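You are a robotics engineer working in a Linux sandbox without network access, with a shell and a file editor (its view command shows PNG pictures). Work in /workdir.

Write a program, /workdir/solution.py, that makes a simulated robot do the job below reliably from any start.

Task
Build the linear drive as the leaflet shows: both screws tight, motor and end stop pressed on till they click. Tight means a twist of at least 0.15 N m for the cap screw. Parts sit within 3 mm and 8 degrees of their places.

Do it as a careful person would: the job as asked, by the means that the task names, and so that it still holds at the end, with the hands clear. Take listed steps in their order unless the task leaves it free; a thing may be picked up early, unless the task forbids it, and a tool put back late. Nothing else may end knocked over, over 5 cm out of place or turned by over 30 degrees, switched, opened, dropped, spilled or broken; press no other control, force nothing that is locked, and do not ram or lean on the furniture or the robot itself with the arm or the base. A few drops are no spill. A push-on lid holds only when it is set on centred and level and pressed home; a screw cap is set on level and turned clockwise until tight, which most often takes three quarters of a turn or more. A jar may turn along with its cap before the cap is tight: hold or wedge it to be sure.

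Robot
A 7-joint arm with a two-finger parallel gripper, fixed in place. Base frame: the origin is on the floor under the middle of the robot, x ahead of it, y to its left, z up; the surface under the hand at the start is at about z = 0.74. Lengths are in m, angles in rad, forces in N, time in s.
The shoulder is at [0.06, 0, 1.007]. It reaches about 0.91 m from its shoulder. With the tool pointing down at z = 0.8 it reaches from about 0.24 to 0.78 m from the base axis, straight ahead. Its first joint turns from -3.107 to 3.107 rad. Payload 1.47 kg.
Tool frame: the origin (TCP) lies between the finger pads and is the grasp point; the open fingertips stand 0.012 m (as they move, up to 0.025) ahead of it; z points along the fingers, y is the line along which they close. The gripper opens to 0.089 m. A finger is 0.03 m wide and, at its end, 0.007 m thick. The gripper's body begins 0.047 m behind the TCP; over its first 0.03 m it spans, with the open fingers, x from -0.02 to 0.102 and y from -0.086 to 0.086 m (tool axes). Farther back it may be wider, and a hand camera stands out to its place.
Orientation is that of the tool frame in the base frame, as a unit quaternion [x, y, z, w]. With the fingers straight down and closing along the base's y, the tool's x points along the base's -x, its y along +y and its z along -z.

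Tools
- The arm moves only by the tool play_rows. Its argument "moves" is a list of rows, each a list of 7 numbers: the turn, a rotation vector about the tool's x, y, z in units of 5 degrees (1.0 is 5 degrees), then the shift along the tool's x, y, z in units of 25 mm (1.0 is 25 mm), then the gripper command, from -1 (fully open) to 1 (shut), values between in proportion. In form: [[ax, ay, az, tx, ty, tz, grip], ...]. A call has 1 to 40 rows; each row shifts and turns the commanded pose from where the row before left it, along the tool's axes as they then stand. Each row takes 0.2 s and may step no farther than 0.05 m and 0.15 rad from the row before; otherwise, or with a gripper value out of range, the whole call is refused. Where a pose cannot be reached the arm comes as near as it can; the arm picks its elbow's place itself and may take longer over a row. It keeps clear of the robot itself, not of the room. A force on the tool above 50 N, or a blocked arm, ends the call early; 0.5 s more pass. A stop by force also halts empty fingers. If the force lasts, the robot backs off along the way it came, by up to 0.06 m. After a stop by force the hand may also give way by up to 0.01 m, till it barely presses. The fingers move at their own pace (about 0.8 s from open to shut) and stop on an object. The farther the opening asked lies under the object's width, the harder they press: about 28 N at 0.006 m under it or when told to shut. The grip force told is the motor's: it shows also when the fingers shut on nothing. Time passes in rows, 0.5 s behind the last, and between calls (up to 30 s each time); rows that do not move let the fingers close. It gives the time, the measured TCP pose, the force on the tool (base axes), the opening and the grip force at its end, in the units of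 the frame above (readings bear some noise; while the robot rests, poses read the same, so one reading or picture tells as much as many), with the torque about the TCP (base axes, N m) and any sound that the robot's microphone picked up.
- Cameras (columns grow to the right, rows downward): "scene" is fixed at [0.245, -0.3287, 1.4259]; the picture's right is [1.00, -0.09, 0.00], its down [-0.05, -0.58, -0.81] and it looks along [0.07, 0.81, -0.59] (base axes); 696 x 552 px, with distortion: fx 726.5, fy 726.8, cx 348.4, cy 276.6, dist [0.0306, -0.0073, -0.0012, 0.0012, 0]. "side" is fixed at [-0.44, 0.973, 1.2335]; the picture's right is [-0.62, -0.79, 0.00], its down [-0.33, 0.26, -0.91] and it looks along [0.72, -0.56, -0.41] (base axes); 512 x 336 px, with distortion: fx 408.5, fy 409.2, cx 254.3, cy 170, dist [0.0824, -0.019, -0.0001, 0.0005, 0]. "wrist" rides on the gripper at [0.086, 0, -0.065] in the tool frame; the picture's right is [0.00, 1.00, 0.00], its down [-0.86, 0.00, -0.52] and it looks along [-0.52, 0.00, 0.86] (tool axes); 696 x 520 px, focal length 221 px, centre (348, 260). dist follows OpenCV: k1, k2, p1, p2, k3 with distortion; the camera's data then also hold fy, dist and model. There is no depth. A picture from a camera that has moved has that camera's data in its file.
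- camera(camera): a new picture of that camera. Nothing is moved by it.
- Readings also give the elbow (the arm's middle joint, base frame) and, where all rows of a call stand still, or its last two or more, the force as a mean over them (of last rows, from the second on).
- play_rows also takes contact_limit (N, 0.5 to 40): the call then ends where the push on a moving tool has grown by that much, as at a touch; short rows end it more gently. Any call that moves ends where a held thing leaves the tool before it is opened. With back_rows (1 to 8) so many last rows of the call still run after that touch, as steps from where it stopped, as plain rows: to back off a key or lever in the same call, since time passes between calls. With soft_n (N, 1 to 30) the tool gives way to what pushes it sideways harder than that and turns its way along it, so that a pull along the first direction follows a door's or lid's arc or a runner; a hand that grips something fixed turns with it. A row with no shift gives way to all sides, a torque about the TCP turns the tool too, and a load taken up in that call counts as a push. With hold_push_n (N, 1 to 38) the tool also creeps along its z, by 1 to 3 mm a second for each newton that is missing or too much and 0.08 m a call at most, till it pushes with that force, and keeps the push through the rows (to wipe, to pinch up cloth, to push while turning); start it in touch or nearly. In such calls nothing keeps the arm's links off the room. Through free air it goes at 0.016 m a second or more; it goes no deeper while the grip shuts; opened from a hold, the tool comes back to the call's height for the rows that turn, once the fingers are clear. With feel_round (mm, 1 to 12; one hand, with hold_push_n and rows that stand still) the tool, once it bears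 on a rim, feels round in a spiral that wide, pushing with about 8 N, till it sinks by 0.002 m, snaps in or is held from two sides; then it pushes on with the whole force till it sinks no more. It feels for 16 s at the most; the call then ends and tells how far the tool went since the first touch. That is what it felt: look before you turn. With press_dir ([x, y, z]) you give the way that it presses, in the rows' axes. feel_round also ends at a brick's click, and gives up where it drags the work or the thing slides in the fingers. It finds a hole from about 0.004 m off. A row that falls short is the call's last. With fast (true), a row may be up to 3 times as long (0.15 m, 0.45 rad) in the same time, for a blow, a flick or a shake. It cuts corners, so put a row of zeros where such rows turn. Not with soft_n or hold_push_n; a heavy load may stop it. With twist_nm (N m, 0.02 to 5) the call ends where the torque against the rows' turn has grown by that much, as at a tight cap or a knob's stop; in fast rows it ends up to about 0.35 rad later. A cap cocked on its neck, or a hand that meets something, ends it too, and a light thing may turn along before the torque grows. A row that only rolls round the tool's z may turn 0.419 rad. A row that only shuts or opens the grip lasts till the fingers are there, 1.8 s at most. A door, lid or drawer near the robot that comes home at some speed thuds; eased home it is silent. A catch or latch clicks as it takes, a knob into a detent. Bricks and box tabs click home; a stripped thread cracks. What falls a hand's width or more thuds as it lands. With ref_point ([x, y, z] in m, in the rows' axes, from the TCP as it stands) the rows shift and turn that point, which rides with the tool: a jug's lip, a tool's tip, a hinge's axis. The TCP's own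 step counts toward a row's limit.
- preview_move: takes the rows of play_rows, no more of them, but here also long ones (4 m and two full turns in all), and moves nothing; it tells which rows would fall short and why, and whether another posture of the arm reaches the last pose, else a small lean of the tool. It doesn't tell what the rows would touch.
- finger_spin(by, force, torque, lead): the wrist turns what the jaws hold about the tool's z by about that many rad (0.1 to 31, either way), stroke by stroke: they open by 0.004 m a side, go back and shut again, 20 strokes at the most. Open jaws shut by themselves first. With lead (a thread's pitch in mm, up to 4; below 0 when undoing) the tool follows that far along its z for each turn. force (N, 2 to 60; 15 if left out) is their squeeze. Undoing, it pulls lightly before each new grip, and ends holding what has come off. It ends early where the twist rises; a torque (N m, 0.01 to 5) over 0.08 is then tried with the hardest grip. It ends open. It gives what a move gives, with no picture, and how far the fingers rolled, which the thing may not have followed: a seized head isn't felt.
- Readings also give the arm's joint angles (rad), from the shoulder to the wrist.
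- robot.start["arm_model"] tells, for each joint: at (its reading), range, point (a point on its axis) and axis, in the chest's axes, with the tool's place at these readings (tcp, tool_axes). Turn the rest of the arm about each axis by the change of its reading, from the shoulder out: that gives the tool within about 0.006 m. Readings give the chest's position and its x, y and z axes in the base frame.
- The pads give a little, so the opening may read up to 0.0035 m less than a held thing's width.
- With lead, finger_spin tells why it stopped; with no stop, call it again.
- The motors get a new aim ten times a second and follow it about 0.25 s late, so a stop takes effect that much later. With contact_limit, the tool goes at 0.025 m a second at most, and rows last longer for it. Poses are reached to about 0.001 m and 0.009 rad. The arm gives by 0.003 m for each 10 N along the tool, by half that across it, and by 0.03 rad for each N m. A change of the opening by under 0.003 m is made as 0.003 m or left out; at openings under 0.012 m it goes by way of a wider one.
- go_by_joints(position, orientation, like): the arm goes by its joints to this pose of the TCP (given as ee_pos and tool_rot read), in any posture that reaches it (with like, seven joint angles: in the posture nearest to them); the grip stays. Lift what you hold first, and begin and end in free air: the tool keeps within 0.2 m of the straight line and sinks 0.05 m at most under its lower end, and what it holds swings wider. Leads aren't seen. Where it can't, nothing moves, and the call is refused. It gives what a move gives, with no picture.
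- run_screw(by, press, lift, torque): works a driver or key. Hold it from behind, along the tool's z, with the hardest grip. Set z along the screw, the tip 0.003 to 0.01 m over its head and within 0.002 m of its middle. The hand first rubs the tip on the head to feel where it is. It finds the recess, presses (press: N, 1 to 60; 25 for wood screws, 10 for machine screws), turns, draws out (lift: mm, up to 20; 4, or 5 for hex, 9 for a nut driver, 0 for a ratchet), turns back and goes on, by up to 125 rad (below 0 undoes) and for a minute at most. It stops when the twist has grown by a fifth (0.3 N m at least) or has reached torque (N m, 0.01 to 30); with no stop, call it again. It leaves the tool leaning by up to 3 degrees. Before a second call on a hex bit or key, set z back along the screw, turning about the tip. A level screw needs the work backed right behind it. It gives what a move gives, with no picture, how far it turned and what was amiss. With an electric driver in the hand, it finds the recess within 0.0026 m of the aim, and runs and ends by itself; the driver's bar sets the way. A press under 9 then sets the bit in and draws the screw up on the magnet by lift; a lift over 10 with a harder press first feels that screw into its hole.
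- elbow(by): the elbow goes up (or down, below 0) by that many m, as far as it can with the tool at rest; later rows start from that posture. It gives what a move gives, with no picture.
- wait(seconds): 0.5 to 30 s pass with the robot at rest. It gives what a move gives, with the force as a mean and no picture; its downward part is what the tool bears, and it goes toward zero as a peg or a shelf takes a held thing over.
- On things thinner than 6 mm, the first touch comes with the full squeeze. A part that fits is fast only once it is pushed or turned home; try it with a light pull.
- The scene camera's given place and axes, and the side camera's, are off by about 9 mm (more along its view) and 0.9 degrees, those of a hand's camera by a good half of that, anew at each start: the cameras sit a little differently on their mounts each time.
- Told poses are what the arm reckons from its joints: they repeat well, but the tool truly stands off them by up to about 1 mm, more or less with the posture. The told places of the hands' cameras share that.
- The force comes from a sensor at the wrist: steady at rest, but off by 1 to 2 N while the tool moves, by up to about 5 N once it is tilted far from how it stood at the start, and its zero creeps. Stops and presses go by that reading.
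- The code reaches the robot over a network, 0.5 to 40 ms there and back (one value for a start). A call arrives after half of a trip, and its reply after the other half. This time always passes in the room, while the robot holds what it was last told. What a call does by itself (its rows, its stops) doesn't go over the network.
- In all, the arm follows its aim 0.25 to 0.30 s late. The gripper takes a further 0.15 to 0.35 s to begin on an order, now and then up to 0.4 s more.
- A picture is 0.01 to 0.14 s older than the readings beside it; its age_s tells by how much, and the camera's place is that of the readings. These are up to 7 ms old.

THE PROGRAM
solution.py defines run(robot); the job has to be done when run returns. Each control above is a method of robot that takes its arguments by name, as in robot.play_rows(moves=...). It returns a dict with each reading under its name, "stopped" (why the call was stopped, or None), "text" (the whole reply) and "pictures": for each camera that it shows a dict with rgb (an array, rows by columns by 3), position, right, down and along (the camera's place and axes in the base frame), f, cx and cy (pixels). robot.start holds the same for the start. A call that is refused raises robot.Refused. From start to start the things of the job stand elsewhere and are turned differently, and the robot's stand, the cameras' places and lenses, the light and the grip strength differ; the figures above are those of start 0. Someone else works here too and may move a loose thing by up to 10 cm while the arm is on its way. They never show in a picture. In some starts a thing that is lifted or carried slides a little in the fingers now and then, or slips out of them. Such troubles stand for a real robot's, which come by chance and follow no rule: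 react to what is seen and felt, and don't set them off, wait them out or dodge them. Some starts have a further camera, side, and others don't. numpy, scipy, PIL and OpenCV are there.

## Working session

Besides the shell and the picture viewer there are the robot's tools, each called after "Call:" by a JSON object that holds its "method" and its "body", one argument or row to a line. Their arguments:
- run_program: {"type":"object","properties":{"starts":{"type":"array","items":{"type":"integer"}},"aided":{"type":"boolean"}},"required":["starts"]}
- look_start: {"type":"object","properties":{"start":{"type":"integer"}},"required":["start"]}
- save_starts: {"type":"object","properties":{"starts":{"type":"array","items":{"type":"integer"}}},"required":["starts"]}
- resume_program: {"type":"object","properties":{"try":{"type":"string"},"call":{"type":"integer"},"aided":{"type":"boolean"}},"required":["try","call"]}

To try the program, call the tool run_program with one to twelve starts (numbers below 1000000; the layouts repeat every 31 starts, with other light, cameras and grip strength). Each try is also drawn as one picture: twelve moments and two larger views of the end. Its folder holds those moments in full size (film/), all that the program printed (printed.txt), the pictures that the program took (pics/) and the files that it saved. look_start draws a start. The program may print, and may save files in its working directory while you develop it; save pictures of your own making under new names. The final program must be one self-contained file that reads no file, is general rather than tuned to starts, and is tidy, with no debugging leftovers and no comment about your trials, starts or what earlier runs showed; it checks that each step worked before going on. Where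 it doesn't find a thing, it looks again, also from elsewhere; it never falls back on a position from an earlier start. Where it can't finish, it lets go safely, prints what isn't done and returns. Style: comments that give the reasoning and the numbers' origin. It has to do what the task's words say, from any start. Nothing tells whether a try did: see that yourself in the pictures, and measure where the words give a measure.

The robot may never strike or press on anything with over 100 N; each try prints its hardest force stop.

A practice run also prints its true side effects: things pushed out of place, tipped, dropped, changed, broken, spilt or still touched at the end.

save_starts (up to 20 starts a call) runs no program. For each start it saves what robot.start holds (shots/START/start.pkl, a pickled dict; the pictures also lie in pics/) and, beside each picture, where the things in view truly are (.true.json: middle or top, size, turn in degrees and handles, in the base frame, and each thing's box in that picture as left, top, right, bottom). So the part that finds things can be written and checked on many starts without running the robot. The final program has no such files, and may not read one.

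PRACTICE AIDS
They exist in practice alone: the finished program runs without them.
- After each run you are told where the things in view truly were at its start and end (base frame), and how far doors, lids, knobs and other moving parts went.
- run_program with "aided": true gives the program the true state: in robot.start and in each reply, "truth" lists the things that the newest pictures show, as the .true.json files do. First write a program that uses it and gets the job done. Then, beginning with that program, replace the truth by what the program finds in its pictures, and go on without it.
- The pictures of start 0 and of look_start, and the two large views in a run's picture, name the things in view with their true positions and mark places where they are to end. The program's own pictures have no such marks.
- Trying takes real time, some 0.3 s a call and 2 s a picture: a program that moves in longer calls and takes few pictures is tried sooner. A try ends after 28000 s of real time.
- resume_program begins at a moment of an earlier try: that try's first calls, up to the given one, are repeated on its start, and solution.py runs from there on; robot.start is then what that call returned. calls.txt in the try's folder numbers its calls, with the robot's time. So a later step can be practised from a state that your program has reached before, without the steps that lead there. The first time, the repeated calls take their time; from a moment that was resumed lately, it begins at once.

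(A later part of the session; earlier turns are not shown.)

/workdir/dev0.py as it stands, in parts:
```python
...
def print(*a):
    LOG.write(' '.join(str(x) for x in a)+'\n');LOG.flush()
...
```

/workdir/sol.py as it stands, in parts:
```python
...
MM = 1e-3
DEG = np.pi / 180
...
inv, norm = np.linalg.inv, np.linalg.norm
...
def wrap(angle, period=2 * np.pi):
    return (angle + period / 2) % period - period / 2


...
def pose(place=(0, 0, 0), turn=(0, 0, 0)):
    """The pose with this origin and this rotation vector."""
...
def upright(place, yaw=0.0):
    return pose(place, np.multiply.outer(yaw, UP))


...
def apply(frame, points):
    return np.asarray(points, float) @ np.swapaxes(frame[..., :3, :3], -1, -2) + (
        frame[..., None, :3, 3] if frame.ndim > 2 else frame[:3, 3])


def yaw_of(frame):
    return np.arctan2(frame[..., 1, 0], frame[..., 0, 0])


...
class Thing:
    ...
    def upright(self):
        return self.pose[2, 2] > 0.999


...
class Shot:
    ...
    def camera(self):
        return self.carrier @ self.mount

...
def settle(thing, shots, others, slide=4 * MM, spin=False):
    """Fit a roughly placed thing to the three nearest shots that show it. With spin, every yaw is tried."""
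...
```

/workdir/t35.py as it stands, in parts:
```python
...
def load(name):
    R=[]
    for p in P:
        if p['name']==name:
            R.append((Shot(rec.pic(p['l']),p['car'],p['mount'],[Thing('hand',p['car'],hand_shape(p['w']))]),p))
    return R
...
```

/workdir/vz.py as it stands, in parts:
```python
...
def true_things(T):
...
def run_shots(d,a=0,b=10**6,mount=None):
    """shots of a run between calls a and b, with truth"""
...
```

View /workdir/v/a.png

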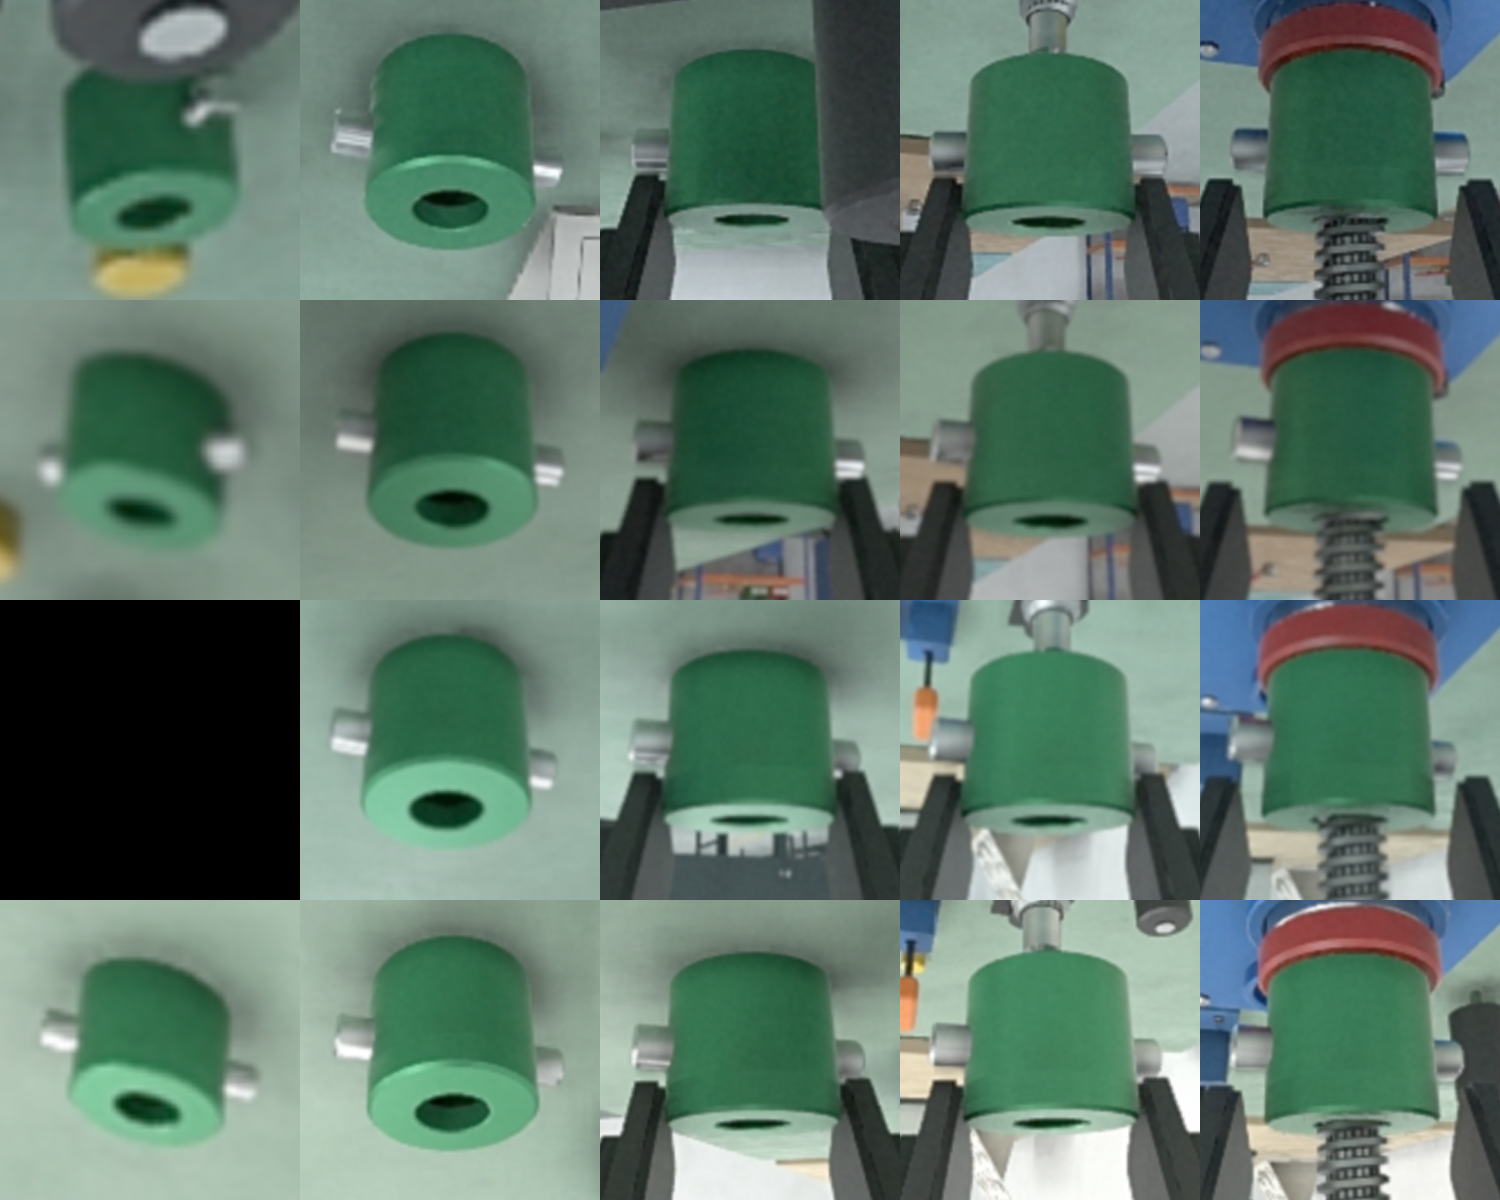

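```bash
cd /workdir && for d in runs/03[689]_* runs/040_*; do grep -A30 "STEP.*the carriage" $d/log.txt | awk '/STEP.*motor/{exit} /picked/{p=$0} /inspect/{i=$0} END{split(p,a,"|");split(i,b,"|"); printf "%s/%s ", a[2]+0, b[2]+0}'; done; echo
cat > t64.py <<'E'
from vz import *
import re,sys,glob
for d in [x.split('/')[1] for p in sys.argv[1:] for x in sorted(glob.glob('runs/'+p))]:
    txt=open(f'runs/{d}/log.txt').read();m=re.search(r'STEP (\d+) the motor',txt)
    if not m: continue
    b=int(m.group(1));o=[]
    for s in run_shots(d,b-3,b+400):
        TT=true_things(s.truth);c=[t for t in TT if t.name=='carriage' and t.pose[2,3]>.8]
        if not c: continue
        t=c[0];v=apply(inv(t.pose),s.camera[:3,3])-[0,0,.017]
        if norm(v)>.26: continue
        r=[]
        for y0 in (-10,8):
            g=Thing('carriage',t.pose@upright((0,0,0),y0*DEG));sh=settle(g,[s],[x for x in TT if x is not t],MM)
            r.append(wrap(yaw_of(g.pose)-yaw_of(t.pose),np.pi)/DEG)
        print(d,s.n,'dist %.2f el %.0f az %.0f'%(norm(v),np.degrees(np.arcsin(v[2]/norm(v))),abs(np.degrees(wrap(np.arctan2(v[1],v[0]),np.pi)))),'err %.1f %.1f'%tuple(r),'share %.2f'%sh,flush=True)
E
python t64.py "040_*" > t64.out; sort -k6 -n t64.out | cut -c1-120
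```

```text
3/3 4/5 6/6 -3/-3 -2/-2 -5/-5 1/1 -3/-3 6/7 -4/-3 3/2 7/6 0/0 -1/-1 1/1 0/0 0/1 -1/-1 0/0 0/0 -1/-1 1/-1 -1/-1 2/2 -1/-2 1/0 -1/-1 0/0 1/1 2/6 0/1 0/0 -1/0 1/1 3/3 0/-1 0/0 0/0 -12/-12 1/1 0/1 1/2 -3/-4 0/0 0/0 0/-1 1/4 -1/0 
040_start211 866 dist 0.23 el -18 az 39 err -10.0 8.0 share 0.00
040_start211 859 dist 0.22 el -6 az 39 err -10.0 8.0 share 0.00
040_start237 1031 dist 0.22 el -1 az 30 err -10.0 8.0 share 0.00
040_start231 1059 dist 0.21 el -0 az 43 err -10.0 8.0 share 0.00
040_start246 1045 dist 0.25 el 1 az 88 err -10.0 8.0 share 0.00
040_start211 941 dist 0.21 el 5 az 53 err -10.0 8.0 share 0.00
040_start218 716 dist 0.24 el 6 az 15 err -10.0 8.0 share 0.00
040_start220 893 dist 0.10 el 8 az 10 err -10.0 8.0 share 0.00
040_start205 920 dist 0.22 el 9 az 72 err -10.0 8.0 share 0.00
040_start220 866 dist 0.22 el 9 az 27 err -10.0 8.0 share 0.00
040_start211 823 dist 0.25 el 11 az 75 err -10.0 8.0 share 0.00
040_start211 788 dist 0.19 el 12 az 57 err -10.0 8.0 share 0.00
040_start211 833 dist 0.19 el 12 az 70 err -10.0 8.0 share 0.00
040_start237 1024 dist 0.22 el 12 az 30 err -10.0 8.0 share 0.00
040_start237 985 dist 0.12 el 12 az 13 err -3.9 -3.2 share 0.54
040_start246 1041 dist 0.25 el 12 az 88 err -0.7 -0.7 share 0.49
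040_start205 891 dist 0.24 el 13 az 57 err -10.0 8.0 share 0.00
040_start211 774 dist 0.11 el 13 az 2 err 2.3 2.7 share 0.47
040_start219 943 dist 0.19 el 13 az 55 err -10.0 8.0 share 0.00
040_start220 852 dist 0.11 el 14 az 30 err -1.2 -1.1 share 0.54
040_start231 1021 dist 0.12 el 14 az 18 err -0.9 -0.9 share 0.59
040_start231 1055 dist 0.21 el 14 az 44 err -10.0 8.0 share 0.00
040_start211 903 dist 0.18 el 15 az 13 err -10.0 8.0 share 0.00
040_start221 935 dist 0.11 el 15 az 31 err 1.4 1.4 share 0.56
040_start246 1000 dist 0.12 el 15 az 45 err -0.1 -0.1 share 0.56
040_start211 852 dist 0.17 el 16 az 44 err -10.0 8.0 share 0.00
040_start218 701 dist 0.12 el 16 az 18 err -1.1 -1.5 share 0.64
040_start205 877 dist 0.13 el 17 az 89 err -0.1 -0.2 share 0.66
040_start217 717 dist 0.12 el 17 az 3 err -0.5 -0.5 share 0.67
040_start217 731 dist 0.18 el 17 az 64 err -0.5 2.0 share 0.61
040_start218 709 dist 0.25 el 17 az 15 err -2.1 -2.1 share 0.67
040_start219 929 dist 0.11 el 17 az 33 err -0.6 -0.6 share 0.62
040_start211 819 dist 0.15 el 18 az 43 err -10.0 8.0 share 0.00
040_start241 990 dist 0.13 el 18 az 19 err -0.9 -1.1 share 0.60
040_start211 802 dist 0.21 el 19 az 20 err -10.0 8.0 share 0.00
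040_start211 934 dist 0.22 el 19 az 53 err -10.0 8.0 share 0.00
040_start218 733 dist 0.17 el 20 az 8 err -21.2 3.6 share 0.65
040_start205 915 dist 0.23 el 22 az 72 err -10.0 8.0 share 0.00
040_start220 859 dist 0.23 el 22 az 27 err -10.0 8.0 share 0.00
040_start205 884 dist 0.26 el 24 az 57 err -10.0 8.0 share 0.00
040_start211 814 dist 0.19 el 24 az 75 err -0.7 -0.6 share 0.60
040_start211 794 dist 0.23 el 25 az 50 err -10.0 8.0 share 0.00
040_start231 1035 dist 0.11 el 25 az 78 err -10.0 8.0 share 0.00
040_start211 781 dist 0.20 el 26 az 57 err -10.0 8.0 share 0.00
040_start211 828 dist 0.21 el 26 az 71 err -10.0 8.0 share 0.00
040_start219 936 dist 0.20 el 27 az 55 err -10.0 8.0 share 0.00
040_start246 1015 dist 0.10 el 29 az 63 err -10.0 8.0 share 0.00
040_start211 896 dist 0.19 el 30 az 13 err -10.0 8.0 share 0.00
040_start218 723 dist 0.18 el 30 az 8 err -10.0 8.0 share 0.00
040_start217 724 dist 0.20 el 31 az 64 err -0.1 -0.0 share 0.71
040_start220 886 dist 0.12 el 33 az 10 err -10.0 8.0 share 0.00
040_start218 735 dist 0.19 el 34 az 8 err -26.9 2.0 share 0.77
040_start231 1030 dist 0.13 el 45 az 78 err 0.1 0.0 share 0.60
040_start246 1008 dist 0.13 el 49 az 63 err -10.0 8.0 share 0.00
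040_start211 841 dist 0.25 el 52 az 75 err -1.2 -1.2 share 0.72
040_start205 879 dist 0.21 el 54 az 89 err -0.1 -0.1 share 0.79
040_start231 1023 dist 0.20 el 54 az 18 err -0.1 -0.1 share 0.75
040_start237 987 dist 0.19 el 54 az 13 err -0.1 -0.2 share 0.82
040_start246 1002 dist 0.20 el 54 az 46 err 1.9 1.8 share 0.74
040_start211 776 dist 0.19 el 55 az 2 err 0.4 0.4 share 0.73
040_start217 719 dist 0.21 el 55 az 3 err 0.3 0.3 share 0.83
040_start218 703 dist 0.20 el 55 az 18 err -0.9 -0.9 share 0.82
040_start241 992 dist 0.21 el 55 az 19 err 0.0 0.0 share 0.71
040_start219 931 dist 0.20 el 56 az 33 err 0.5 0.4 share 0.78
040_start220 854 dist 0.19 el 56 az 30 err 0.3 0.4 share 0.77
040_start221 937 dist 0.19 el 57 az 31 err -0.3 6.3 share 0.52
040_start211 924 dist 0.08 el 58 az 44 err -1.3 1.8 share 0.63
040_start220 879 dist 0.08 el 60 az 42 err -6.2 7.7 share 0.57
040_start231 1048 dist 0.09 el 60 az 39 err -0.1 0.0 share 0.62
040_start221 972 dist 0.08 el 62 az 38 err -7.0 0.2 share 0.54
040_start237 1046 dist 0.20 el 62 az 32 err -0.5 -0.2 share 0.75
040_start231 1076 dist 0.20 el 63 az 48 err 0.5 0.3 share 0.69
040_start218 767 dist 0.20 el 64 az 32 err -0.5 -0.3 share 0.77
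040_start219 964 dist 0.09 el 64 az 43 err -6.2 0.9 share 0.70
040_start246 1033 dist 0.09 el 64 az 32 err -7.2 9.4 share 0.50
040_start246 1060 dist 0.20 el 64 az 75 err -0.6 -0.7 share 0.70
040_start205 906 dist 0.10 el 65 az 37 err -8.5 7.2 share 0.67
040_start237 1038 dist 0.22 el 65 az 32 err 0.7 0.6 share 0.78
040_start241 1057 dist 0.21 el 65 az 86 err -0.1 5.0 share 0.61
040_start217 752 dist 0.10 el 66 az 49 err 0.5 0.5 share 0.71
040_start231 1067 dist 0.22 el 66 az 48 err 1.2 1.2 share 0.75
040_start241 1023 dist 0.10 el 66 az 32 err 0.1 0.2 share 0.58
040_start218 756 dist 0.22 el 67 az 33 err -0.2 -0.1 share 0.71
040_start246 1050 dist 0.23 el 67 az 75 err -0.2 -0.2 share 0.73
040_start211 910 dist 0.11 el 68 az 42 err -7.3 -0.3 share 0.71
040_start220 873 dist 0.11 el 68 az 41 err 0.4 0.4 share 0.69
040_start231 1042 dist 0.12 el 68 az 39 err -6.4 0.3 share 0.77
040_start231 1078 dist 0.24 el 68 az 48 err -2.0 -2.0 share 0.75
040_start237 1048 dist 0.24 el 68 az 31 err -0.3 5.6 share 0.72
040_start241 1043 dist 0.23 el 68 az 88 err -3.6 -3.7 share 0.56
040_start218 769 dist 0.25 el 69 az 32 err -3.2 0.3 share 0.75
040_start246 1062 dist 0.25 el 69 az 76 err 0.4 0.4 share 0.68
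040_start211 926 dist 0.13 el 70 az 44 err 0.2 8.2 share 0.68
040_start221 958 dist 0.11 el 70 az 39 err 0.3 8.1 share 0.55
040_start231 1050 dist 0.14 el 70 az 38 err -2.3 1.7 share 0.77
040_start241 1059 dist 0.26 el 70 az 86 err 2.5 2.5 share 0.62
040_start246 1022 dist 0.12 el 70 az 35 err 0.6 8.9 share 0.67
040_start205 898 dist 0.13 el 71 az 37 err 0.5 0.4 share 0.75
040_start211 962 dist 0.20 el 71 az 17 err -18.6 -0.5 share 0.72
040_start219 950 dist 0.12 el 71 az 42 err 0.8 0.9 share 0.74
040_start220 881 dist 0.13 el 71 az 42 err 7.6 -0.4 share 0.70
040_start217 738 dist 0.12 el 72 az 49 err -4.9 0.2 share 0.80
040_start220 914 dist 0.20 el 72 az 77 err 0.5 0.6 share 0.75
040_start241 1013 dist 0.13 el 72 az 33 err -0.3 6.8 share 0.59
040_start205 908 dist 0.15 el 73 az 36 err -0.2 -0.1 share 0.78
040_start211 948 dist 0.23 el 73 az 16 err -7.1 1.3 share 0.72
040_start221 1004 dist 0.20 el 73 az 58 err -6.3 1.5 share 0.59
040_start221 974 dist 0.13 el 73 az 37 err -0.0 10.5 share 0.51
040_start246 1035 dist 0.14 el 73 az 33 err -0.3 -1.0 share 0.76
040_start205 941 dist 0.22 el 74 az 59 err -0.1 -0.3 share 0.69
040_start217 754 dist 0.14 el 74 az 51 err -5.4 0.6 share 0.79
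040_start217 784 dist 0.22 el 74 az 3 err -0.5 -0.4 share 0.79
040_start219 1004 dist 0.21 el 74 az 33 err 1.7 1.7 share 0.80
040_start219 966 dist 0.13 el 74 az 43 err 1.2 1.2 share 0.73
040_start219 994 dist 0.22 el 74 az 33 err 0.9 0.9 share 0.76
040_start220 900 dist 0.23 el 74 az 78 err -0.0 0.1 share 0.74
040_start241 1025 dist 0.14 el 74 az 32 err -8.2 7.2 share 0.62
040_start211 964 dist 0.25 el 75 az 17 err -7.6 5.8 share 0.75
040_start219 987 dist 0.23 el 75 az 34 err 0.8 0.8 share 0.76
040_start220 916 dist 0.25 el 75 az 77 err 0.2 0.0 share 0.71
040_start221 990 dist 0.23 el 75 az 59 err -6.0 1.6 share 0.64
040_start205 927 dist 0.25 el 76 az 59 err -7.6 -7.3 share 0.78
040_start217 773 dist 0.24 el 76 az 2 err 3.9 3.9 share 0.73
040_start221 1006 dist 0.25 el 76 az 59 err -11.0 -10.5 share 0.65
040_start219 1006 dist 0.25 el 77 az 34 err -2.1 -2.2 share 0.75
040_start237 1017 dist 0.10 el 77 az 57 err -7.0 8.8 share 0.64
040_start237 1007 dist 0.13 el 80 az 58 err -6.7 7.4 share 0.69
040_start237 1019 dist 0.15 el 81 az 57 err 2.0 9.9 share 0.73
```

```bash
cd /workdir && cat > t65.py <<'E'
from vz import *
import re,sys,glob
for d in [x.split('/')[1] for p in sys.argv[1:] for x in sorted(glob.glob('runs/'+p))]:
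    txt=open(f'runs/{d}/log.txt').read();m=re.search(r'STEP (\d+) the motor',txt)
    if not m: continue
    b=int(m.group(1));a=int(re.search(r'STEP (\d+) the carriage',txt).group(1));S=run_shots(d,a+1,b)
    if len(S)!=5: print(d,len(S));continue
    o=[]
    for shots in ([S[0]],[S[1]],[S[2]],S[3:]):
        s=shots[0];TT=true_things(s.truth);t=[t for t in TT if t.name=='carriage'][0];v=apply(inv(t.pose),s.camera[:3,3]);r=[]
        for y0 in (-11,0,7):
            g=Thing('carriage',t.pose@upright((0,0,0),y0*DEG));sh=settle(g,shots,[x for x in TT if x is not t],2*MM)
            r.append(wrap(yaw_of(g.pose)-yaw_of(t.pose),np.pi)/DEG)
        o.append('az %2.0f %5.1f %5.1f %5.1f'%(abs(np.degrees(wrap(np.arctan2(v[1],v[0]),np.pi))),*r))
    print(d,' | '.join(o),flush=True)
E
(python t65.py "036_*" "038_*" > t65a.out &  python t65.py "039_*" "040_*" > t65b.out; wait); cat t65a.out t65b.out
```

```text
036_start105 az 28  -0.6  -0.5  -0.7 | az 33  -0.7  -0.7  -0.7 | az 33  -0.8  -0.9  -0.8 | az 32  -1.4  -1.5  -1.4
036_start107 az 13  -1.0  -0.8  -0.6 | az 20  -1.3  -1.3  -1.2 | az 20  -0.5  -0.5  -0.5 | az 21   0.1   0.1   0.1
036_start113 az 17   1.0   1.3   1.3 | az 22  -3.3  -1.8  -2.1 | az 22  -1.3  -1.5  -1.8 | az 21  -2.3  -2.2  -2.4
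036_start115 10
036_start117 az 18  -0.4  -0.4  -0.4 | az 14  -1.0  -1.9  -1.0 | az 14  -0.3  -0.3  -0.3 | az 14  -0.5  -0.6  -0.5
036_start122 az 33  -0.5  -0.6  -0.6 | az 26  -1.9  -1.9  -2.0 | az 26  -3.1  -3.5  -1.6 | az 27  -0.4  -0.4  -0.4
036_start123 az 10  -2.0  -2.4  -2.5 | az 15  -0.1  -0.7  -0.6 | az 16  -3.4  -2.0  -1.7 | az 16  -0.7  -0.7  -0.7
036_start124 az 49  -1.0  -1.0  -1.0 | az 43  -0.4  -0.3  -0.3 | az 43  -0.4  -0.4  -0.4 | az 43  -0.9  -0.9  -1.0
036_start125 az 15   0.7   0.2   0.4 | az 22  -1.1  -3.5  -3.7 | az 22  -1.9  -1.9  -1.9 | az 22  -1.3  -1.6  -1.5
036_start126 az 32  -0.8  -0.5  -0.7 | az 29  -2.1  -2.1  -2.1 | az 29  -5.0   1.4   1.4 | az 29  -0.0  -0.1   0.0
036_start127 az 30  -0.4  -0.5  -0.5 | az 31  -0.3  -0.4  -0.4 | az 31  -0.6  -0.6  -0.6 | az 30  -1.5  -1.4  -1.8
036_start128 az 27   1.8   1.8   1.8 | az 22   1.8   1.7   1.7 | az 22   2.5   2.6   2.5 | az 22  -0.1  -0.1  -0.1
038_start161 az 60  -0.9  -1.0  -1.0 | az 60  -0.8  -0.8  -0.8 | az 61   0.3   0.6   0.5 | az 60   0.4   0.5   0.6
038_start162 az 32  -0.5  -0.5  -0.5 | az 32  -1.0  -1.0  -1.1 | az 32  -0.9  -0.9  -0.9 | az 32  -0.4  -0.4  -0.4
038_start163 az 44  -0.8  -0.7  -0.8 | az 44  -0.8  -0.8  -0.9 | az 45  -0.1  -0.1  -0.1 | az 44  -1.3  -1.3  -1.4
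038_start164 7
038_start165 az 13  -1.1  -1.2  -1.2 | az 14  -1.0  -0.9  -1.0 | az 15  -0.8  -0.5  -0.5 | az 14   0.3   0.3   0.3
038_start168 az 89   0.2   0.2   0.2 | az 88   0.7   0.7   0.6 | az 88   0.4   0.3   0.3 | az 88  -0.4  -0.3  -0.3
038_start170 az 58  -0.9  -0.9  -0.9 | az 48  -1.5  -1.5  -1.5 | az 47  -1.4  -1.4  -1.4 | az 47  -1.2  -1.2  -1.2
038_start171 az 13   0.3   0.4  -0.2 | az 13   2.5  -2.7   2.4 | az 13   4.4   4.4   4.5 | az 14  -0.2  -0.1  -0.2
038_start172 az 14  -0.9  -0.8  -0.8 | az 15   1.0   1.1  -0.1 | az 15  -0.3  -0.3  -1.0 | az 15  -1.1  -1.1  -1.1
038_start173 az 31   1.3   1.1   1.4 | az 31   1.2   1.0   1.2 | az 31   0.9   0.8   0.9 | az 31   0.4   0.7   0.3
039_start191 az  0   1.3  -0.6  -0.5 | az  1  -0.1   1.0   0.1 | az  0  -0.3  -1.0   5.0 | az  1  -0.1  -0.0  -0.1
039_start193 az 33   0.2   0.2   0.2 | az 34   0.0  -0.1  -0.1 | az 33  -0.5  -0.5  -0.5 | az 33  -0.4  -0.5  -0.5
039_start197 az 30  -1.2  -2.1  -2.1 | az 30  -1.5  -1.4  -1.3 | az 30  -1.1  -1.2  -1.1 | az 30  -2.9  -2.7  -2.8
039_start207 az 60   0.8   0.7   0.8 | az 60   1.0   1.0   1.0 | az 60   0.3   0.3   0.4 | az 61   0.1   0.2   0.1
039_start208 az 17  -3.2  -3.3  -3.8 | az 17  -2.1  -1.8  -1.8 | az 20  -2.7  -2.7  -2.5 | az 20  -0.2  -0.3  -0.2
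039_start209 az 14   0.0   0.0  -0.7 | az 14  -3.2   1.2  -0.4 | az 15  -0.3  -0.4  -0.5 | az 15  -0.4  -0.1  -0.4
039_start212 az 16   1.6   1.5   1.7 | az 16   1.2   1.3   1.2 | az 16   1.2   1.1   1.2 | az 15  -0.1  -0.1  -0.1
039_start213 az 15  -0.0   7.7   0.0 | az 14   0.6   0.3   0.6 | az 14  -7.0   0.9   0.9 | az 14   0.6   0.5   0.6
039_start214 az 30  -0.3  -0.3  -0.5 | az 30  -1.9  -1.9  -2.0 | az 31  -1.5  -1.6  -1.6 | az 31   0.4   0.3   0.4
039_start216 az 13  -0.4  -0.5  -0.5 | az 13  -0.6  -0.5   0.0 | az 13  -2.3  -1.8  -2.2 | az 13  -1.5  -1.5  -0.9
040_start205 az 89   0.2   0.2   0.4 | az 89   0.3   0.2   0.3 | az 89   0.0   0.0   0.0 | az 89   0.1  -0.2   0.1
040_start211 az  3   1.1   1.0   1.1 | az  2  -0.4   0.1   0.1 | az  2  -0.6  -0.6  -0.6 | az  2   0.8   0.6   0.6
040_start217 az 15  -1.8  -1.7  -1.8 | az  3  -9.3  -3.3  -3.2 | az  3  -0.0   0.7   0.6 | az  3   0.3   0.3   0.3
040_start218 az 17   0.0  -0.1   0.1 | az 18  -0.5  -0.2  -0.1 | az 18  -1.9  -1.9  -1.8 | az 18  -1.0  -1.1  -1.0
040_start219 10
040_start220 az 30  -0.8  -0.7  -0.6 | az 29  -3.1  -3.5  -3.0 | az 30  -0.5  -0.4  -0.5 | az 30  -0.9  -0.7   0.9
040_start221 az 31   2.2   2.3   2.1 | az 32   1.2   1.1   1.2 | az 32   2.4   0.9   0.7 | az 31   0.5   0.6   0.5
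040_start231 az 17  -0.4  -0.4  -0.5 | az 18  -0.1  -0.3  -0.3 | az 18  -1.9  -2.1  -2.1 | az 18  -0.7  -0.7  -0.5
040_start237 az 14   0.7   0.0   0.4 | az 14  -5.6   1.3   0.9 | az 13  -1.7  -1.7  -1.7 | az 13  -0.5  -0.5  -0.5
040_start241 az 16   0.2   0.1   0.0 | az 16  -1.9  -3.4  -1.8 | az 19  -1.5  -1.7  -1.8 | az 19   0.0   0.1   0.1
040_start246 az 46   0.4   0.4   0.6 | az 45  -0.5  -0.6  -0.5 | az 45  -0.8  -0.8  -0.7 | az 45   0.3   0.4   0.4
```

```bash
cd /workdir && cat > t66.py <<'E'
from vz import *
import sys
for d in sys.argv[1:]:
    print('==',d);last=None
    for l in rec.load(d):
        if l['name']!='camera' or not l['out'].get('truth'): continue
        T={t['name']:t for t in l['out']['truth']}
        if 'gear housing' in T: h=T['gear housing'];H=upright(h['centre'],np.radians(h['yaw']))
        s=T.get('short threaded spindle')
        if not s or abs(s['centre'][2]-.8415)>.002: continue
        o='%-14s'%l['tag']
        for n in ('short threaded spindle','yellow end stop','large orange ball bearing','blue housing cover','white gear wheel','small black ball bearing'):
            if n in T:
                p=apply(inv(H),T[n]['centre'])*1e3-[0 if 'cover' in n else -20,0,0]
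                if norm(p[:2])<8: o+=' | %s %4.1f %4.1f z%.0f t%d'%(n.split()[1][:4],p[0],p[1],T[n]['centre'][2]*1e3,T[n]['tilt'])
        if o!=last: print(l['n'],o)
        last=o
E
python t66.py 040_start219 040_start205 | awk 'NR==1||/==/||/orange|ring|half|carriage|motor|end stop/' | cut -c1-190; for s in 219 205; do grep -A12 "STEP.*end stop" runs/040_start$s/log.txt | cut -c1-160; done
```

```text
== 040_start219
720 orange bearing | thre  0.2  0.0 z842 t1 | hous  0.0  0.0 z795 t0 | gear -0.5  0.7 z773 t0 | blac -0.5  0.7 z756 t180
734 orange bearing | thre  0.2  0.0 z842 t1 | oran  0.9  0.7 z945 t0 | hous  0.0  0.0 z795 t0 | gear -0.5  0.7 z773 t0 | blac -0.5  0.7 z756 t180
746 orange bearing | thre  0.2  0.0 z842 t1 | oran  0.2  0.0 z802 t0 | hous  0.0  0.0 z795 t0 | gear -0.5  0.7 z773 t0 | blac -0.5  0.7 z756 t180
762 ring           | thre  0.2  0.0 z842 t1 | oran  0.2  0.0 z802 t0 | hous  0.0  0.0 z795 t0 | gear -0.5  0.7 z773 t0 | blac -0.5  0.7 z756 t180
790 half nut       | thre  0.2  0.0 z842 t1 | oran  0.2  0.0 z802 t0 | hous  0.0  0.0 z795 t0 | gear -0.5  0.7 z773 t0 | blac -0.5  0.7 z756 t180
860 half nut       | thre  0.9  0.7 z842 t1 | oran  0.2  0.0 z802 t0 | hous  0.0  0.0 z795 t0 | gear -0.5  0.7 z773 t0 | blac -0.5  0.7 z756 t180
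862 half nut       | thre  0.2  0.0 z842 t1 | oran  0.2  0.0 z802 t0 | hous  0.0  0.0 z795 t0 | gear -0.5  0.7 z773 t0 | blac -0.5  0.7 z756 t180
870 carriage       | thre  0.2  0.0 z842 t1 | oran  0.2  0.0 z802 t0 | hous  0.0  0.0 z795 t0 | gear -0.5  0.7 z773 t0 | blac -0.5  0.7 z756 t180
929 carriage       | thre  0.2  0.0 z842 t1 | oran -0.5  0.7 z802 t0 | hous  0.0  0.0 z795 t0 | gear -0.5  0.7 z773 t0 | blac -0.5  0.7 z756 t180
936 motor          | thre  0.2  0.0 z842 t1 | oran -0.5  0.7 z802 t0 | hous  0.0  0.0 z795 t0 | gear -0.5  0.7 z773 t0 | blac -0.5  0.7 z756 t180
972 end stop       | thre  0.2  0.0 z842 t1 | oran -0.5  0.7 z802 t0 | hous  0.0  0.0 z795 t0 | gear -0.5  0.7 z773 t0 | blac -0.5  0.7 z756 t180
987 end stop       | thre  0.2  0.0 z842 t1 | end -0.5  0.7 z952 t0 | oran -0.5  0.7 z802 t0 | hous  0.0  0.0 z795 t0 | gear -0.5  0.7 z773 t0 | blac -0.5  0.7 z756 t180
994 end stop       | thre  0.2  0.0 z842 t1 | end -1.2  1.4 z941 t0 | oran -0.5  0.7 z802 t0 | hous  0.0  0.0 z795 t0 | gear -0.5  0.7 z773 t0 | blac -0.5  0.7 z756 t180
1004 end stop       | thre -0.5  2.1 z842 t1 | end -0.5  3.5 z929 t1 | oran -0.5  0.7 z802 t0 | hous  0.0  0.0 z795 t0 | gear -0.5  0.7 z773 t0 | blac -0.5  0.7 z756 t180
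== 040_start205
605 orange bearing | thre -1.0  1.0 z842 t1 | hous  0.0  0.0 z795 t0 | gear  0.0  1.0 z773 t0 | blac  0.0  1.0 z756 t0
616 orange bearing | thre -1.0  1.0 z842 t1 | oran  0.0 -1.0 z945 t0 | hous  0.0  0.0 z795 t0 | gear  0.0  1.0 z773 t0 | blac  0.0  1.0 z756 t0
628 orange bearing | thre -1.0  1.0 z842 t1 | oran  0.0  1.0 z802 t0 | hous  0.0  0.0 z795 t0 | gear  0.0  1.0 z773 t0 | blac  0.0  1.0 z756 t0
642 ring           | thre -1.0  1.0 z842 t1 | oran  0.0  1.0 z802 t0 | hous  0.0  0.0 z795 t0 | gear  0.0  1.0 z773 t0 | blac  0.0  1.0 z756 t0
665 ring           | thre -1.0  0.0 z842 t1 | oran  0.0  0.0 z802 t0 | hous  0.0  0.0 z795 t0 | gear  0.0  1.0 z773 t0 | blac  0.0  1.0 z756 t0
673 half nut       | thre -1.0  0.0 z842 t1 | oran  0.0  0.0 z802 t0 | hous  0.0  0.0 z795 t0 | gear  0.0  1.0 z773 t0 | blac  0.0  1.0 z756 t0
825 half nut       | thre  0.0 -1.0 z842 t1 | oran  0.0  0.0 z802 t0 | hous  0.0  0.0 z795 t0 | gear  0.0  1.0 z773 t0 | blac  0.0  1.0 z756 t0
840 half nut       | thre  0.0  0.0 z842 t1 | oran  0.0  0.0 z802 t0 | hous  0.0  0.0 z795 t0 | gear  0.0  1.0 z773 t0 | blac  0.0  1.0 z756 t0
857 carriage       | thre  0.0  0.0 z842 t1 | oran  0.0  0.0 z802 t0 | hous  0.0  0.0 z795 t0 | gear  0.0  1.0 z773 t0 | blac  0.0  1.0 z756 t0
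884 motor          | thre  0.0  0.0 z842 t1 | oran  0.0  0.0 z802 t0 | hous  0.0  0.0 z795 t0 | gear  0.0  1.0 z773 t0 | blac  0.0  1.0 z756 t0
906 motor          | thre  0.0  0.0 z842 t1 | oran  0.0  1.0 z802 t0 | hous  0.0  0.0 z795 t0 | gear  0.0  1.0 z773 t0 | blac  0.0  1.0 z756 t0
915 end stop       | thre  0.0  0.0 z842 t1 | oran  0.0  1.0 z802 t0 | hous  0.0  0.0 z795 t0 | gear  0.0  1.0 z773 t0 | blac  0.0  1.0 z756 t0
927 end stop       | thre  0.0  0.0 z842 t1 | end  0.0  0.0 z952 t0 | oran  0.0  1.0 z802 t0 | hous  0.0  0.0 z795 t0 | gear  0.0  1.0 z773 t0 | blac  0.0  1.0 z756 t0
941 end stop       | thre -1.0  2.0 z842 t1 | end -2.0  3.0 z929 t1 | oran  0.0  1.0 z802 t0 | hous  0.0  0.0 z795 t0 | gear  0.0  1.0 z773 t0 | blac  0.0  1.0 z756 t0
STEP 966 the end stop
966 1551s INSTALL end stop
  966 1551s pick end stop [0.5317 0.2064 0.749 ] w 26 lean 15 cost 0.2
   picked w 0.0260 F 28 err (-0.2 0.2 -0.0|0 tilt 0/0) share 0.72
    987 1581s hold err (0.2 -0.1 0.2|0 tilt 0/0) 
    994 1588s hold err (-0.0 -0.0 -0.3|0 tilt 0/0) 
    1000 1595s inserted h 12.5 lean 15 guide (0.1 0.8 -0.6|-0 tilt 0/0)
      press 20 [  1.1   1.4 -14.2] [-0.45 -1.16 14.76] snap None
      press 1 [-0.8 -0.7  0. ] [0.76 1.25 1.88] None None
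    click ['snap']
END 1006 1605.0 cpu 340 MB 300
STEP 908 the end stop
908 1422s INSTALL end stop
  908 1422s pick end stop [0.7744 0.171  0.749 ] w 26 lean 15 cost 0.2
   picked w 0.0259 F 26 err (-0.6 -0.3 -0.0|0 tilt 0/0) share 0.74
    927 1449s hold err (-0.6 0.1 0.3|0 tilt 1/0) 
    937 1459s inserted h 8.2 lean 15 guide (0.6 0.5 -0.6|0 tilt 0/0)
      press 20 [ 3.3  2.4 -8.1] [-1.75 -0.48 15.66] snap None
      press 1 [-2.  -1.3  0. ] [0.75 0.84 4.03] None None
    click ['snap']
END 943 1469.2 cpu 261 MB 298
```

```bash
cd /workdir && grep -B8 -A8 '!!' runs/040_start246/log.txt | cut -c1-200; echo; grep -B6 -A12 '!!' runs/040_start237/log.txt | cut -c1-200;  grep -c . runs/040*/log.txt; grep -h -e '!!' -e 'LOOK' -e SHIFT -e CLEAR runs/040_start{205,211,217,218,219,220,221,231,241}/log.txt | cut -c1-160
```

```text
  88 133s pick black bearing [0.6841 0.2383 0.7455] w 35 lean 0 cost 0.6
   picked w 0.0348 F 27 err (-0.4 0.9 -0.5|0 tilt 0/0) share 0.75
    105 160s hold err (-1.5 -0.2 -0.7|0 tilt 0/0) 
    112 170s inserted h 0.9 lean -0 guide (-1.0 0.4 -0.1|0 tilt 0/0)
    inspect True 0.70 seat (-0.9 0.6 0.5|0 tilt 0/0)
STEP 116 the gears
116 175s INSTALL gear
  116 175s pick gear [0.4475 0.3538 0.7515] w 34 lean 0 cost 0.3
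   !! 128 189s pick Trouble('a part has slipped out of the fingers')
   129 191s LOOK AGAIN gear [0.447  0.354  0.7718] lastfit 0.84 172 (-1.0 -0.0 19.8|0 tilt 0/0)
   closely gear 1.76 [0.4473 0.3532 0.7515]
   142 206s found gear [0.4473 0.3532 0.7515] (-0.7 0.2 0.5|0 tilt 0/0)
  142 206s pick gear [0.4473 0.3532 0.7515] w 34 lean 0 cost 0.3
   picked w 0.0340 F 28 err (-0.7 0.7 -0.5|0 tilt 0/0) share 0.89
    162 245s hold err (-0.4 1.0 -0.0|-0 tilt 0/0) 
    172 256s inserted h -0.2 lean 0 guide (-0.6 0.8 -0.1|0 tilt 0/0)
    inspect True 0.85 seat (-1.7 0.8 0.5|-0 tilt 0/0)
--
   picked w 0.0288 F 27 err (0.4 0.2 0.0|0 tilt 0/0) share 0.84
    692 1080s hold err (-0.1 -0.2 -1.0|1 tilt 0/0) 
    698 1092s inserted h -0.9 lean -39 guide (0.8 -0.6 -0.6|-0 tilt 0/0)
    inspect True 0.59 seat (-0.3 0.7 0.0|1 tilt 0/0)
702 1099s INSTALL half nut
  SHIFT half nut
  702 1099s pick half nut [0.5417 0.0065 0.753 ] w 30 lean -7 cost 0.7
   picked w 0.0300 F 27 err (-0.2 0.1 0.0|-0 tilt 0/0) share 0.89
   !! 716 1122s travel Trouble('a part has slipped out of the fingers')
   717 1123s LOOK AGAIN half nut [ 0.5574 -0.0972  0.7983] lastfit 0.42 86 (15.4 -104.2 45.3|-48 tilt 0/0)
   !! 736 1146s travel Trouble('there is no free way for the hand')
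   closely half nut 1.63 [ 0.5325 -0.0779  0.753 ]
   743 1158s found half nut [ 0.5325 -0.0779  0.753 ] (-0.5 0.1 0.0|1 tilt 180/180)
  SHIFT half nut
  743 1158s pick half nut [ 0.5325 -0.0779  0.753 ] w 18 lean -22 cost 0.9
   !! 744 1189s travel Trouble('there is no free way for the hand')
  SHIFT half nut
  744 1189s pick half nut [ 0.5325 -0.0779  0.753 ] w 18 lean -22 cost 1.9
   !! 745 1213s travel Trouble('there is no free way for the hand')
  SHIFT half nut
  745 1213s pick half nut [ 0.5325 -0.0779  0.753 ] w 17 lean -38 cost 1.6
   picked w 0.0144 F 27 err (-2.0 0.7 0.0|-9 tilt 180/179) share 0.71
    764 1270s hold err (-2.1 1.6 0.0|-9 tilt 180/179) 
    774 1283s inserted h -0.1 lean -38 guide (0.2 -0.2 -0.6|-0 tilt 0/0)
   778 1287s LOOK AGAIN half nut [ 0.4888 -0.2503  0.7529] lastfit 0.88 8 (-2.2 1.7 -0.1|-9 tilt 180/180)
   closely half nut 1.88 [ 0.4907 -0.252   0.753 ]
   791 1302s found half nut [ 0.4907 -0.252   0.753 ] (-0.3 -0.0 0.0|0 tilt 180/180)

   picked w 0.0300 F 24 err (0.7 -0.5 0.1|2 tilt 0/0) share 0.83
    717 1118s hold err (-0.2 0.1 0.8|2 tilt 0/0) 
    727 1134s inserted h 0.5 lean -38 guide (0.5 0.5 -0.6|-0 tilt 0/0)
    inspect True 0.81 seat (-0.5 -0.6 0.0|3 tilt 0/0)
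731 1141s INSTALL half nut
  731 1141s pick half nut [0.6417 0.3767 0.753 ] w 29 lean -46 cost 3.0
   !! 741 1153s pick Trouble('the fingers met something on their way to the half nut')
   741 1153s LOOK AGAIN half nut [0.64   0.3752 0.753 ] lastfit 0.85 120 (-1.0 -1.8 0.0|16 tilt 0/0)
   closely half nut 1.74 [0.6413 0.3766 0.753 ]
   755 1170s found half nut [0.6413 0.3766 0.753 ] (0.3 -0.4 0.0|-0 tilt 180/0)
  SHIFT half nut
  755 1170s pick half nut [0.6413 0.3766 0.753 ] w 30 lean -7 cost 1.2
   picked w 0.0296 F 24 err (0.9 1.5 -0.0|-8 tilt 180/0) share 0.72
    771 1217s hold err (0.5 1.5 0.7|-14 tilt 120/60) 
    775 1224s inserted h 2.7 lean 52 guide (0.4 0.1 -0.6|-0 tilt 0/0)
   779 1228s LOOK AGAIN half nut [0.5577 0.133  0.7556] lastfit 0.21 80 (0.7 -2.0 8.6|178 tilt 120/90)
   closely half nut 1.80 [0.5567 0.1345 0.7483]
   791 1240s found half nut [0.5567 0.1345 0.7483] (-0.3 -0.5 1.3|-102 tilt 89/90)
  SHIFT half nut
--
   829 1302s LOOK AGAIN half nut [0.5689 0.1092 0.7543] lastfit 0.37 313 (-0.1 -0.8 7.3|-79 tilt 140/90)
   closely half nut 1.75 [0.5689 0.1101 0.7475]
   850 1336s found half nut [0.5689 0.1101 0.7475] (-0.1 0.1 0.5|-2 tilt 90/90)
  SHIFT half nut
  850 1336s pick half nut [0.5689 0.1101 0.7475] w 30 lean -30 cost 2.1
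   picked w 0.0300 F 24 err (-0.1 0.1 0.4|-2 tilt 90/90) share 0.69
   !! REFUSED go_by_joints [0.554 0.113 0.823] [ 0.08  0.27  0.01  2.58 -0.43 -0.39 -0.33] from [0.283, 0.239, -0.019, 2.286, -0.888, 0.408, 0.421] it found no way there; nothing moved
    871 1372s hold err (0.0 0.2 0.3|-1 tilt 0/1) 
    877 1381s inserted h 0.5 lean 60 guide (0.4 0.1 -0.6|-0 tilt 0/0)
   881 1385s LOOK AGAIN half nut [0.5584 0.1337 0.7536] lastfit 0.80 86 (0.4 -0.3 0.6|-1 tilt 0/0)
   closely half nut 1.03 [0.5618 0.1328 0.7581]
   closely half nut 1.90 [0.5582 0.1333 0.753 ]
   908 1425s found half nut [0.5582 0.1333 0.753 ] (0.2 -0.7 0.0|-1 tilt 0/0)
  908 1425s pick half nut [0.5582 0.1333 0.753 ] w 30 lean -38 cost 1.2
   picked w 0.0300 F 24 err (0.5 -0.9 -0.0|-1 tilt 0/0) share 0.82
    928 1464s hold err (0.4 0.6 -0.4|-1 tilt 0/0) 
    935 1476s inserted h 0.0 lean -38 guide (0.5 0.4 -0.6|-0 tilt 0/0)
    inspect True 0.58 seat (0.5 0.3 0.0|-1 tilt 0/0)
    seam 2.5 [43.0, -137.0] housing -45
runs/040_start205/log.txt:188
runs/040_start211/log.txt:192
runs/040_start217/log.txt:156
runs/040_start218/log.txt:157
runs/040_start219/log.txt:196
runs/040_start220/log.txt:177
runs/040_start221/log.txt:192
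runs/040_start229/log.txt:146
runs/040_start231/log.txt:217
runs/040_start237/log.txt:207
runs/040_start241/log.txt:205
runs/040_start246/log.txt:214
   !! 160 228s pick Trouble('the fingers did not close on the pinion')
   160 228s LOOK AGAIN pinion [0.46   0.2066 0.752 ] lastfit 0.87 219 (-0.0 0.6 0.0|1 tilt 0/0)
  SHIFT cover
   !! 683 1035s travel Trouble('a part has slipped out of the fingers')
   684 1036s LOOK AGAIN half nut [0.5685 0.0639 0.8259] lastfit 0.76 69 (128.5 148.9 72.9|-110 tilt 34/0)
   !! 721 1092s pick Trouble('a part has slipped out of the fingers')
   722 1093s LOOK AGAIN half nut [ 0.454  -0.1555  0.7749] lastfit 0.68 72 (1.0 0.5 21.9|-1 tilt 0/0)
  SHIFT half nut
   !! 783 1215s travel Trouble('a part has slipped out of the fingers')
   784 1217s LOOK AGAIN half nut [ 0.5093 -0.2196  0.7801] lastfit 0.65 84 (-128.7 -282.6 33.1|-38 tilt 90/90)
   !! 146 236s travel Trouble('a part has slipped out of the fingers')
   147 237s LOOK AGAIN gear [0.1218 0.6184 0.777 ] lastfit 0.84 160 (123.8 25.4 25.0|6 tilt 0/0)
   !! 611 968s travel Trouble('a part has slipped out of the fingers')
   612 970s LOOK AGAIN ring [0.0637 0.6671 0.8153] lastfit 0.64 167 (0.7 -0.9 70.3|0 tilt 0/0)
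   !! 789 1253s pick Trouble('a part has slipped out of the fingers')
   790 1254s LOOK AGAIN motor [0.3354 0.2416 0.7996] lastfit 0.64 117 (-0.6 -0.4 21.6|0 tilt 0/0)
  SHIFT motor
   !! 836 1336s travel Trouble('a part has slipped out of the fingers')
   837 1338s LOOK AGAIN motor [0.2257 0.3671 0.8872] lastfit 0.56 78 (36.7 -45.9 128.2|0 tilt 80/90)
  SHIFT motor
   879 1400s LOOK AGAIN motor [0.5455 0.36   0.7868] lastfit 0.39 87 (0.5 -1.0 -0.2|0 tilt 0/0)
   !! 97 149s travel Trouble('a part has slipped out of the fingers')
   98 150s LOOK AGAIN black bearing [0.2011 0.4743 0.8021] lastfit 0.81 218 (107.1 49.3 56.1|0 tilt 0/0)
   !! 134 210s travel Trouble('a part has slipped out of the fingers')
   135 211s LOOK AGAIN black bearing [0.321  0.4926 0.8161] lastfit 0.81 220 (121.0 44.6 70.1|0 tilt 1/180)
  SHIFT black bearing
   !! 164 279s pick Trouble('the fingers did not close on the black bearing')
   164 279s LOOK AGAIN black bearing [0.3308 0.4935 0.7684] lastfit 0.73 246 (-0.2 -0.5 0.4|0 tilt 90/90)
  SHIFT black bearing
   209 365s LOOK AGAIN black bearing [0.5517 0.0999 0.7534] lastfit 0.64 148 (-0.3 1.9 8.4|0 tilt 30/180)
   !! 311 523s travel Trouble('a part has slipped out of the fingers')
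   312 525s LOOK AGAIN pinion [0.3619 0.5979 0.7785] lastfit 0.69 97 (48.9 -39.1 26.5|-3 tilt 0/0)
   !! 879 1421s travel Trouble('a part has slipped out of the fingers')
   880 1422s LOOK AGAIN carriage [0.4347 0.3421 0.9162] lastfit 0.62 121 (-0.3 0.1 159.2|1 tilt 0/0)
   !! 528 776s tighten Trouble('the key has slid in the fingers or misses the screw, which is not tight')
   547 812s LOOK AGAIN key [0.5658 0.2058 0.7983] lastfit 0.83 317 (-0.2 0.8 0.3|-1 tilt 0/0)
   !! 445 617s tighten Trouble('the key has slid in the fingers or misses the screw, which is not tight')
   469 651s LOOK AGAIN key [0.5657 0.2763 0.7978] lastfit 0.75 286 (0.7 -0.7 -0.2|-0 tilt 0/0)
  SHIFT half nut
   !! 48 58s travel Trouble('there is no free way for the hand')
  SHIFT cover
   !! 239 342s pick Trouble('the cover is not where it was')
   239 342s LOOK AGAIN cover [0.1525 0.8083 0.7477] lastfit 0.00 0 (-0.5 -0.7 -0.3|-0 tilt 0/0)
  SHIFT cover
   !! 366 564s travel Trouble('a part has slipped out of the fingers')
   367 565s LOOK AGAIN screw [0.3171 0.3952 0.7949] lastfit 0.77 60 (-107.9 131.2 44.9|0 tilt 0/0)
  SHIFT screw
   421 637s LOOK AGAIN screw [0.5166 0.2065 0.7519] lastfit 0.74 29 (0.6 0.5 1.9|0 tilt 0/0)
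   !! 560 859s tighten Trouble('the key has slid in the fingers or misses the screw, which is not tight')
   576 887s LOOK AGAIN key [0.4596 0.3824 0.7983] lastfit 0.84 317 (1.6 0.4 0.3|-0 tilt 0/3)
   !! 757 1199s travel Trouble('a part has slipped out of the fingers')
   758 1201s LOOK AGAIN orange bearing [-0.0008  0.576   0.8165] lastfit 0.30 107 (-0.8 -1.0 70.5|0 tilt 0/0)
  SHIFT half nut
  SHIFT half nut
  SHIFT cover
   !! 497 745s tighten Trouble('the key has slid in the fingers or misses the screw, which is not tight')
   515 783s LOOK AGAIN key [0.601  0.2405 0.7982] lastfit 0.70 298 (1.0 -1.5 0.2|-0 tilt 0/2)
   !! 612 947s tighten Trouble('the key has slid in the fingers or misses the screw, which is not tight')
   629 976s LOOK AGAIN key [0.6011 0.2404 0.799 ] lastfit 0.68 298 (0.1 0.4 1.0|0 tilt 0/0)
   !! 728 1142s pick Trouble('the orange bearing has been moved')
   728 1142s LOOK AGAIN orange bearing [0.2469 0.7191 0.746 ] lastfit 0.00 267 (3.9 -51.9 0.0|0 tilt 0/0)
  SHIFT half nut
```

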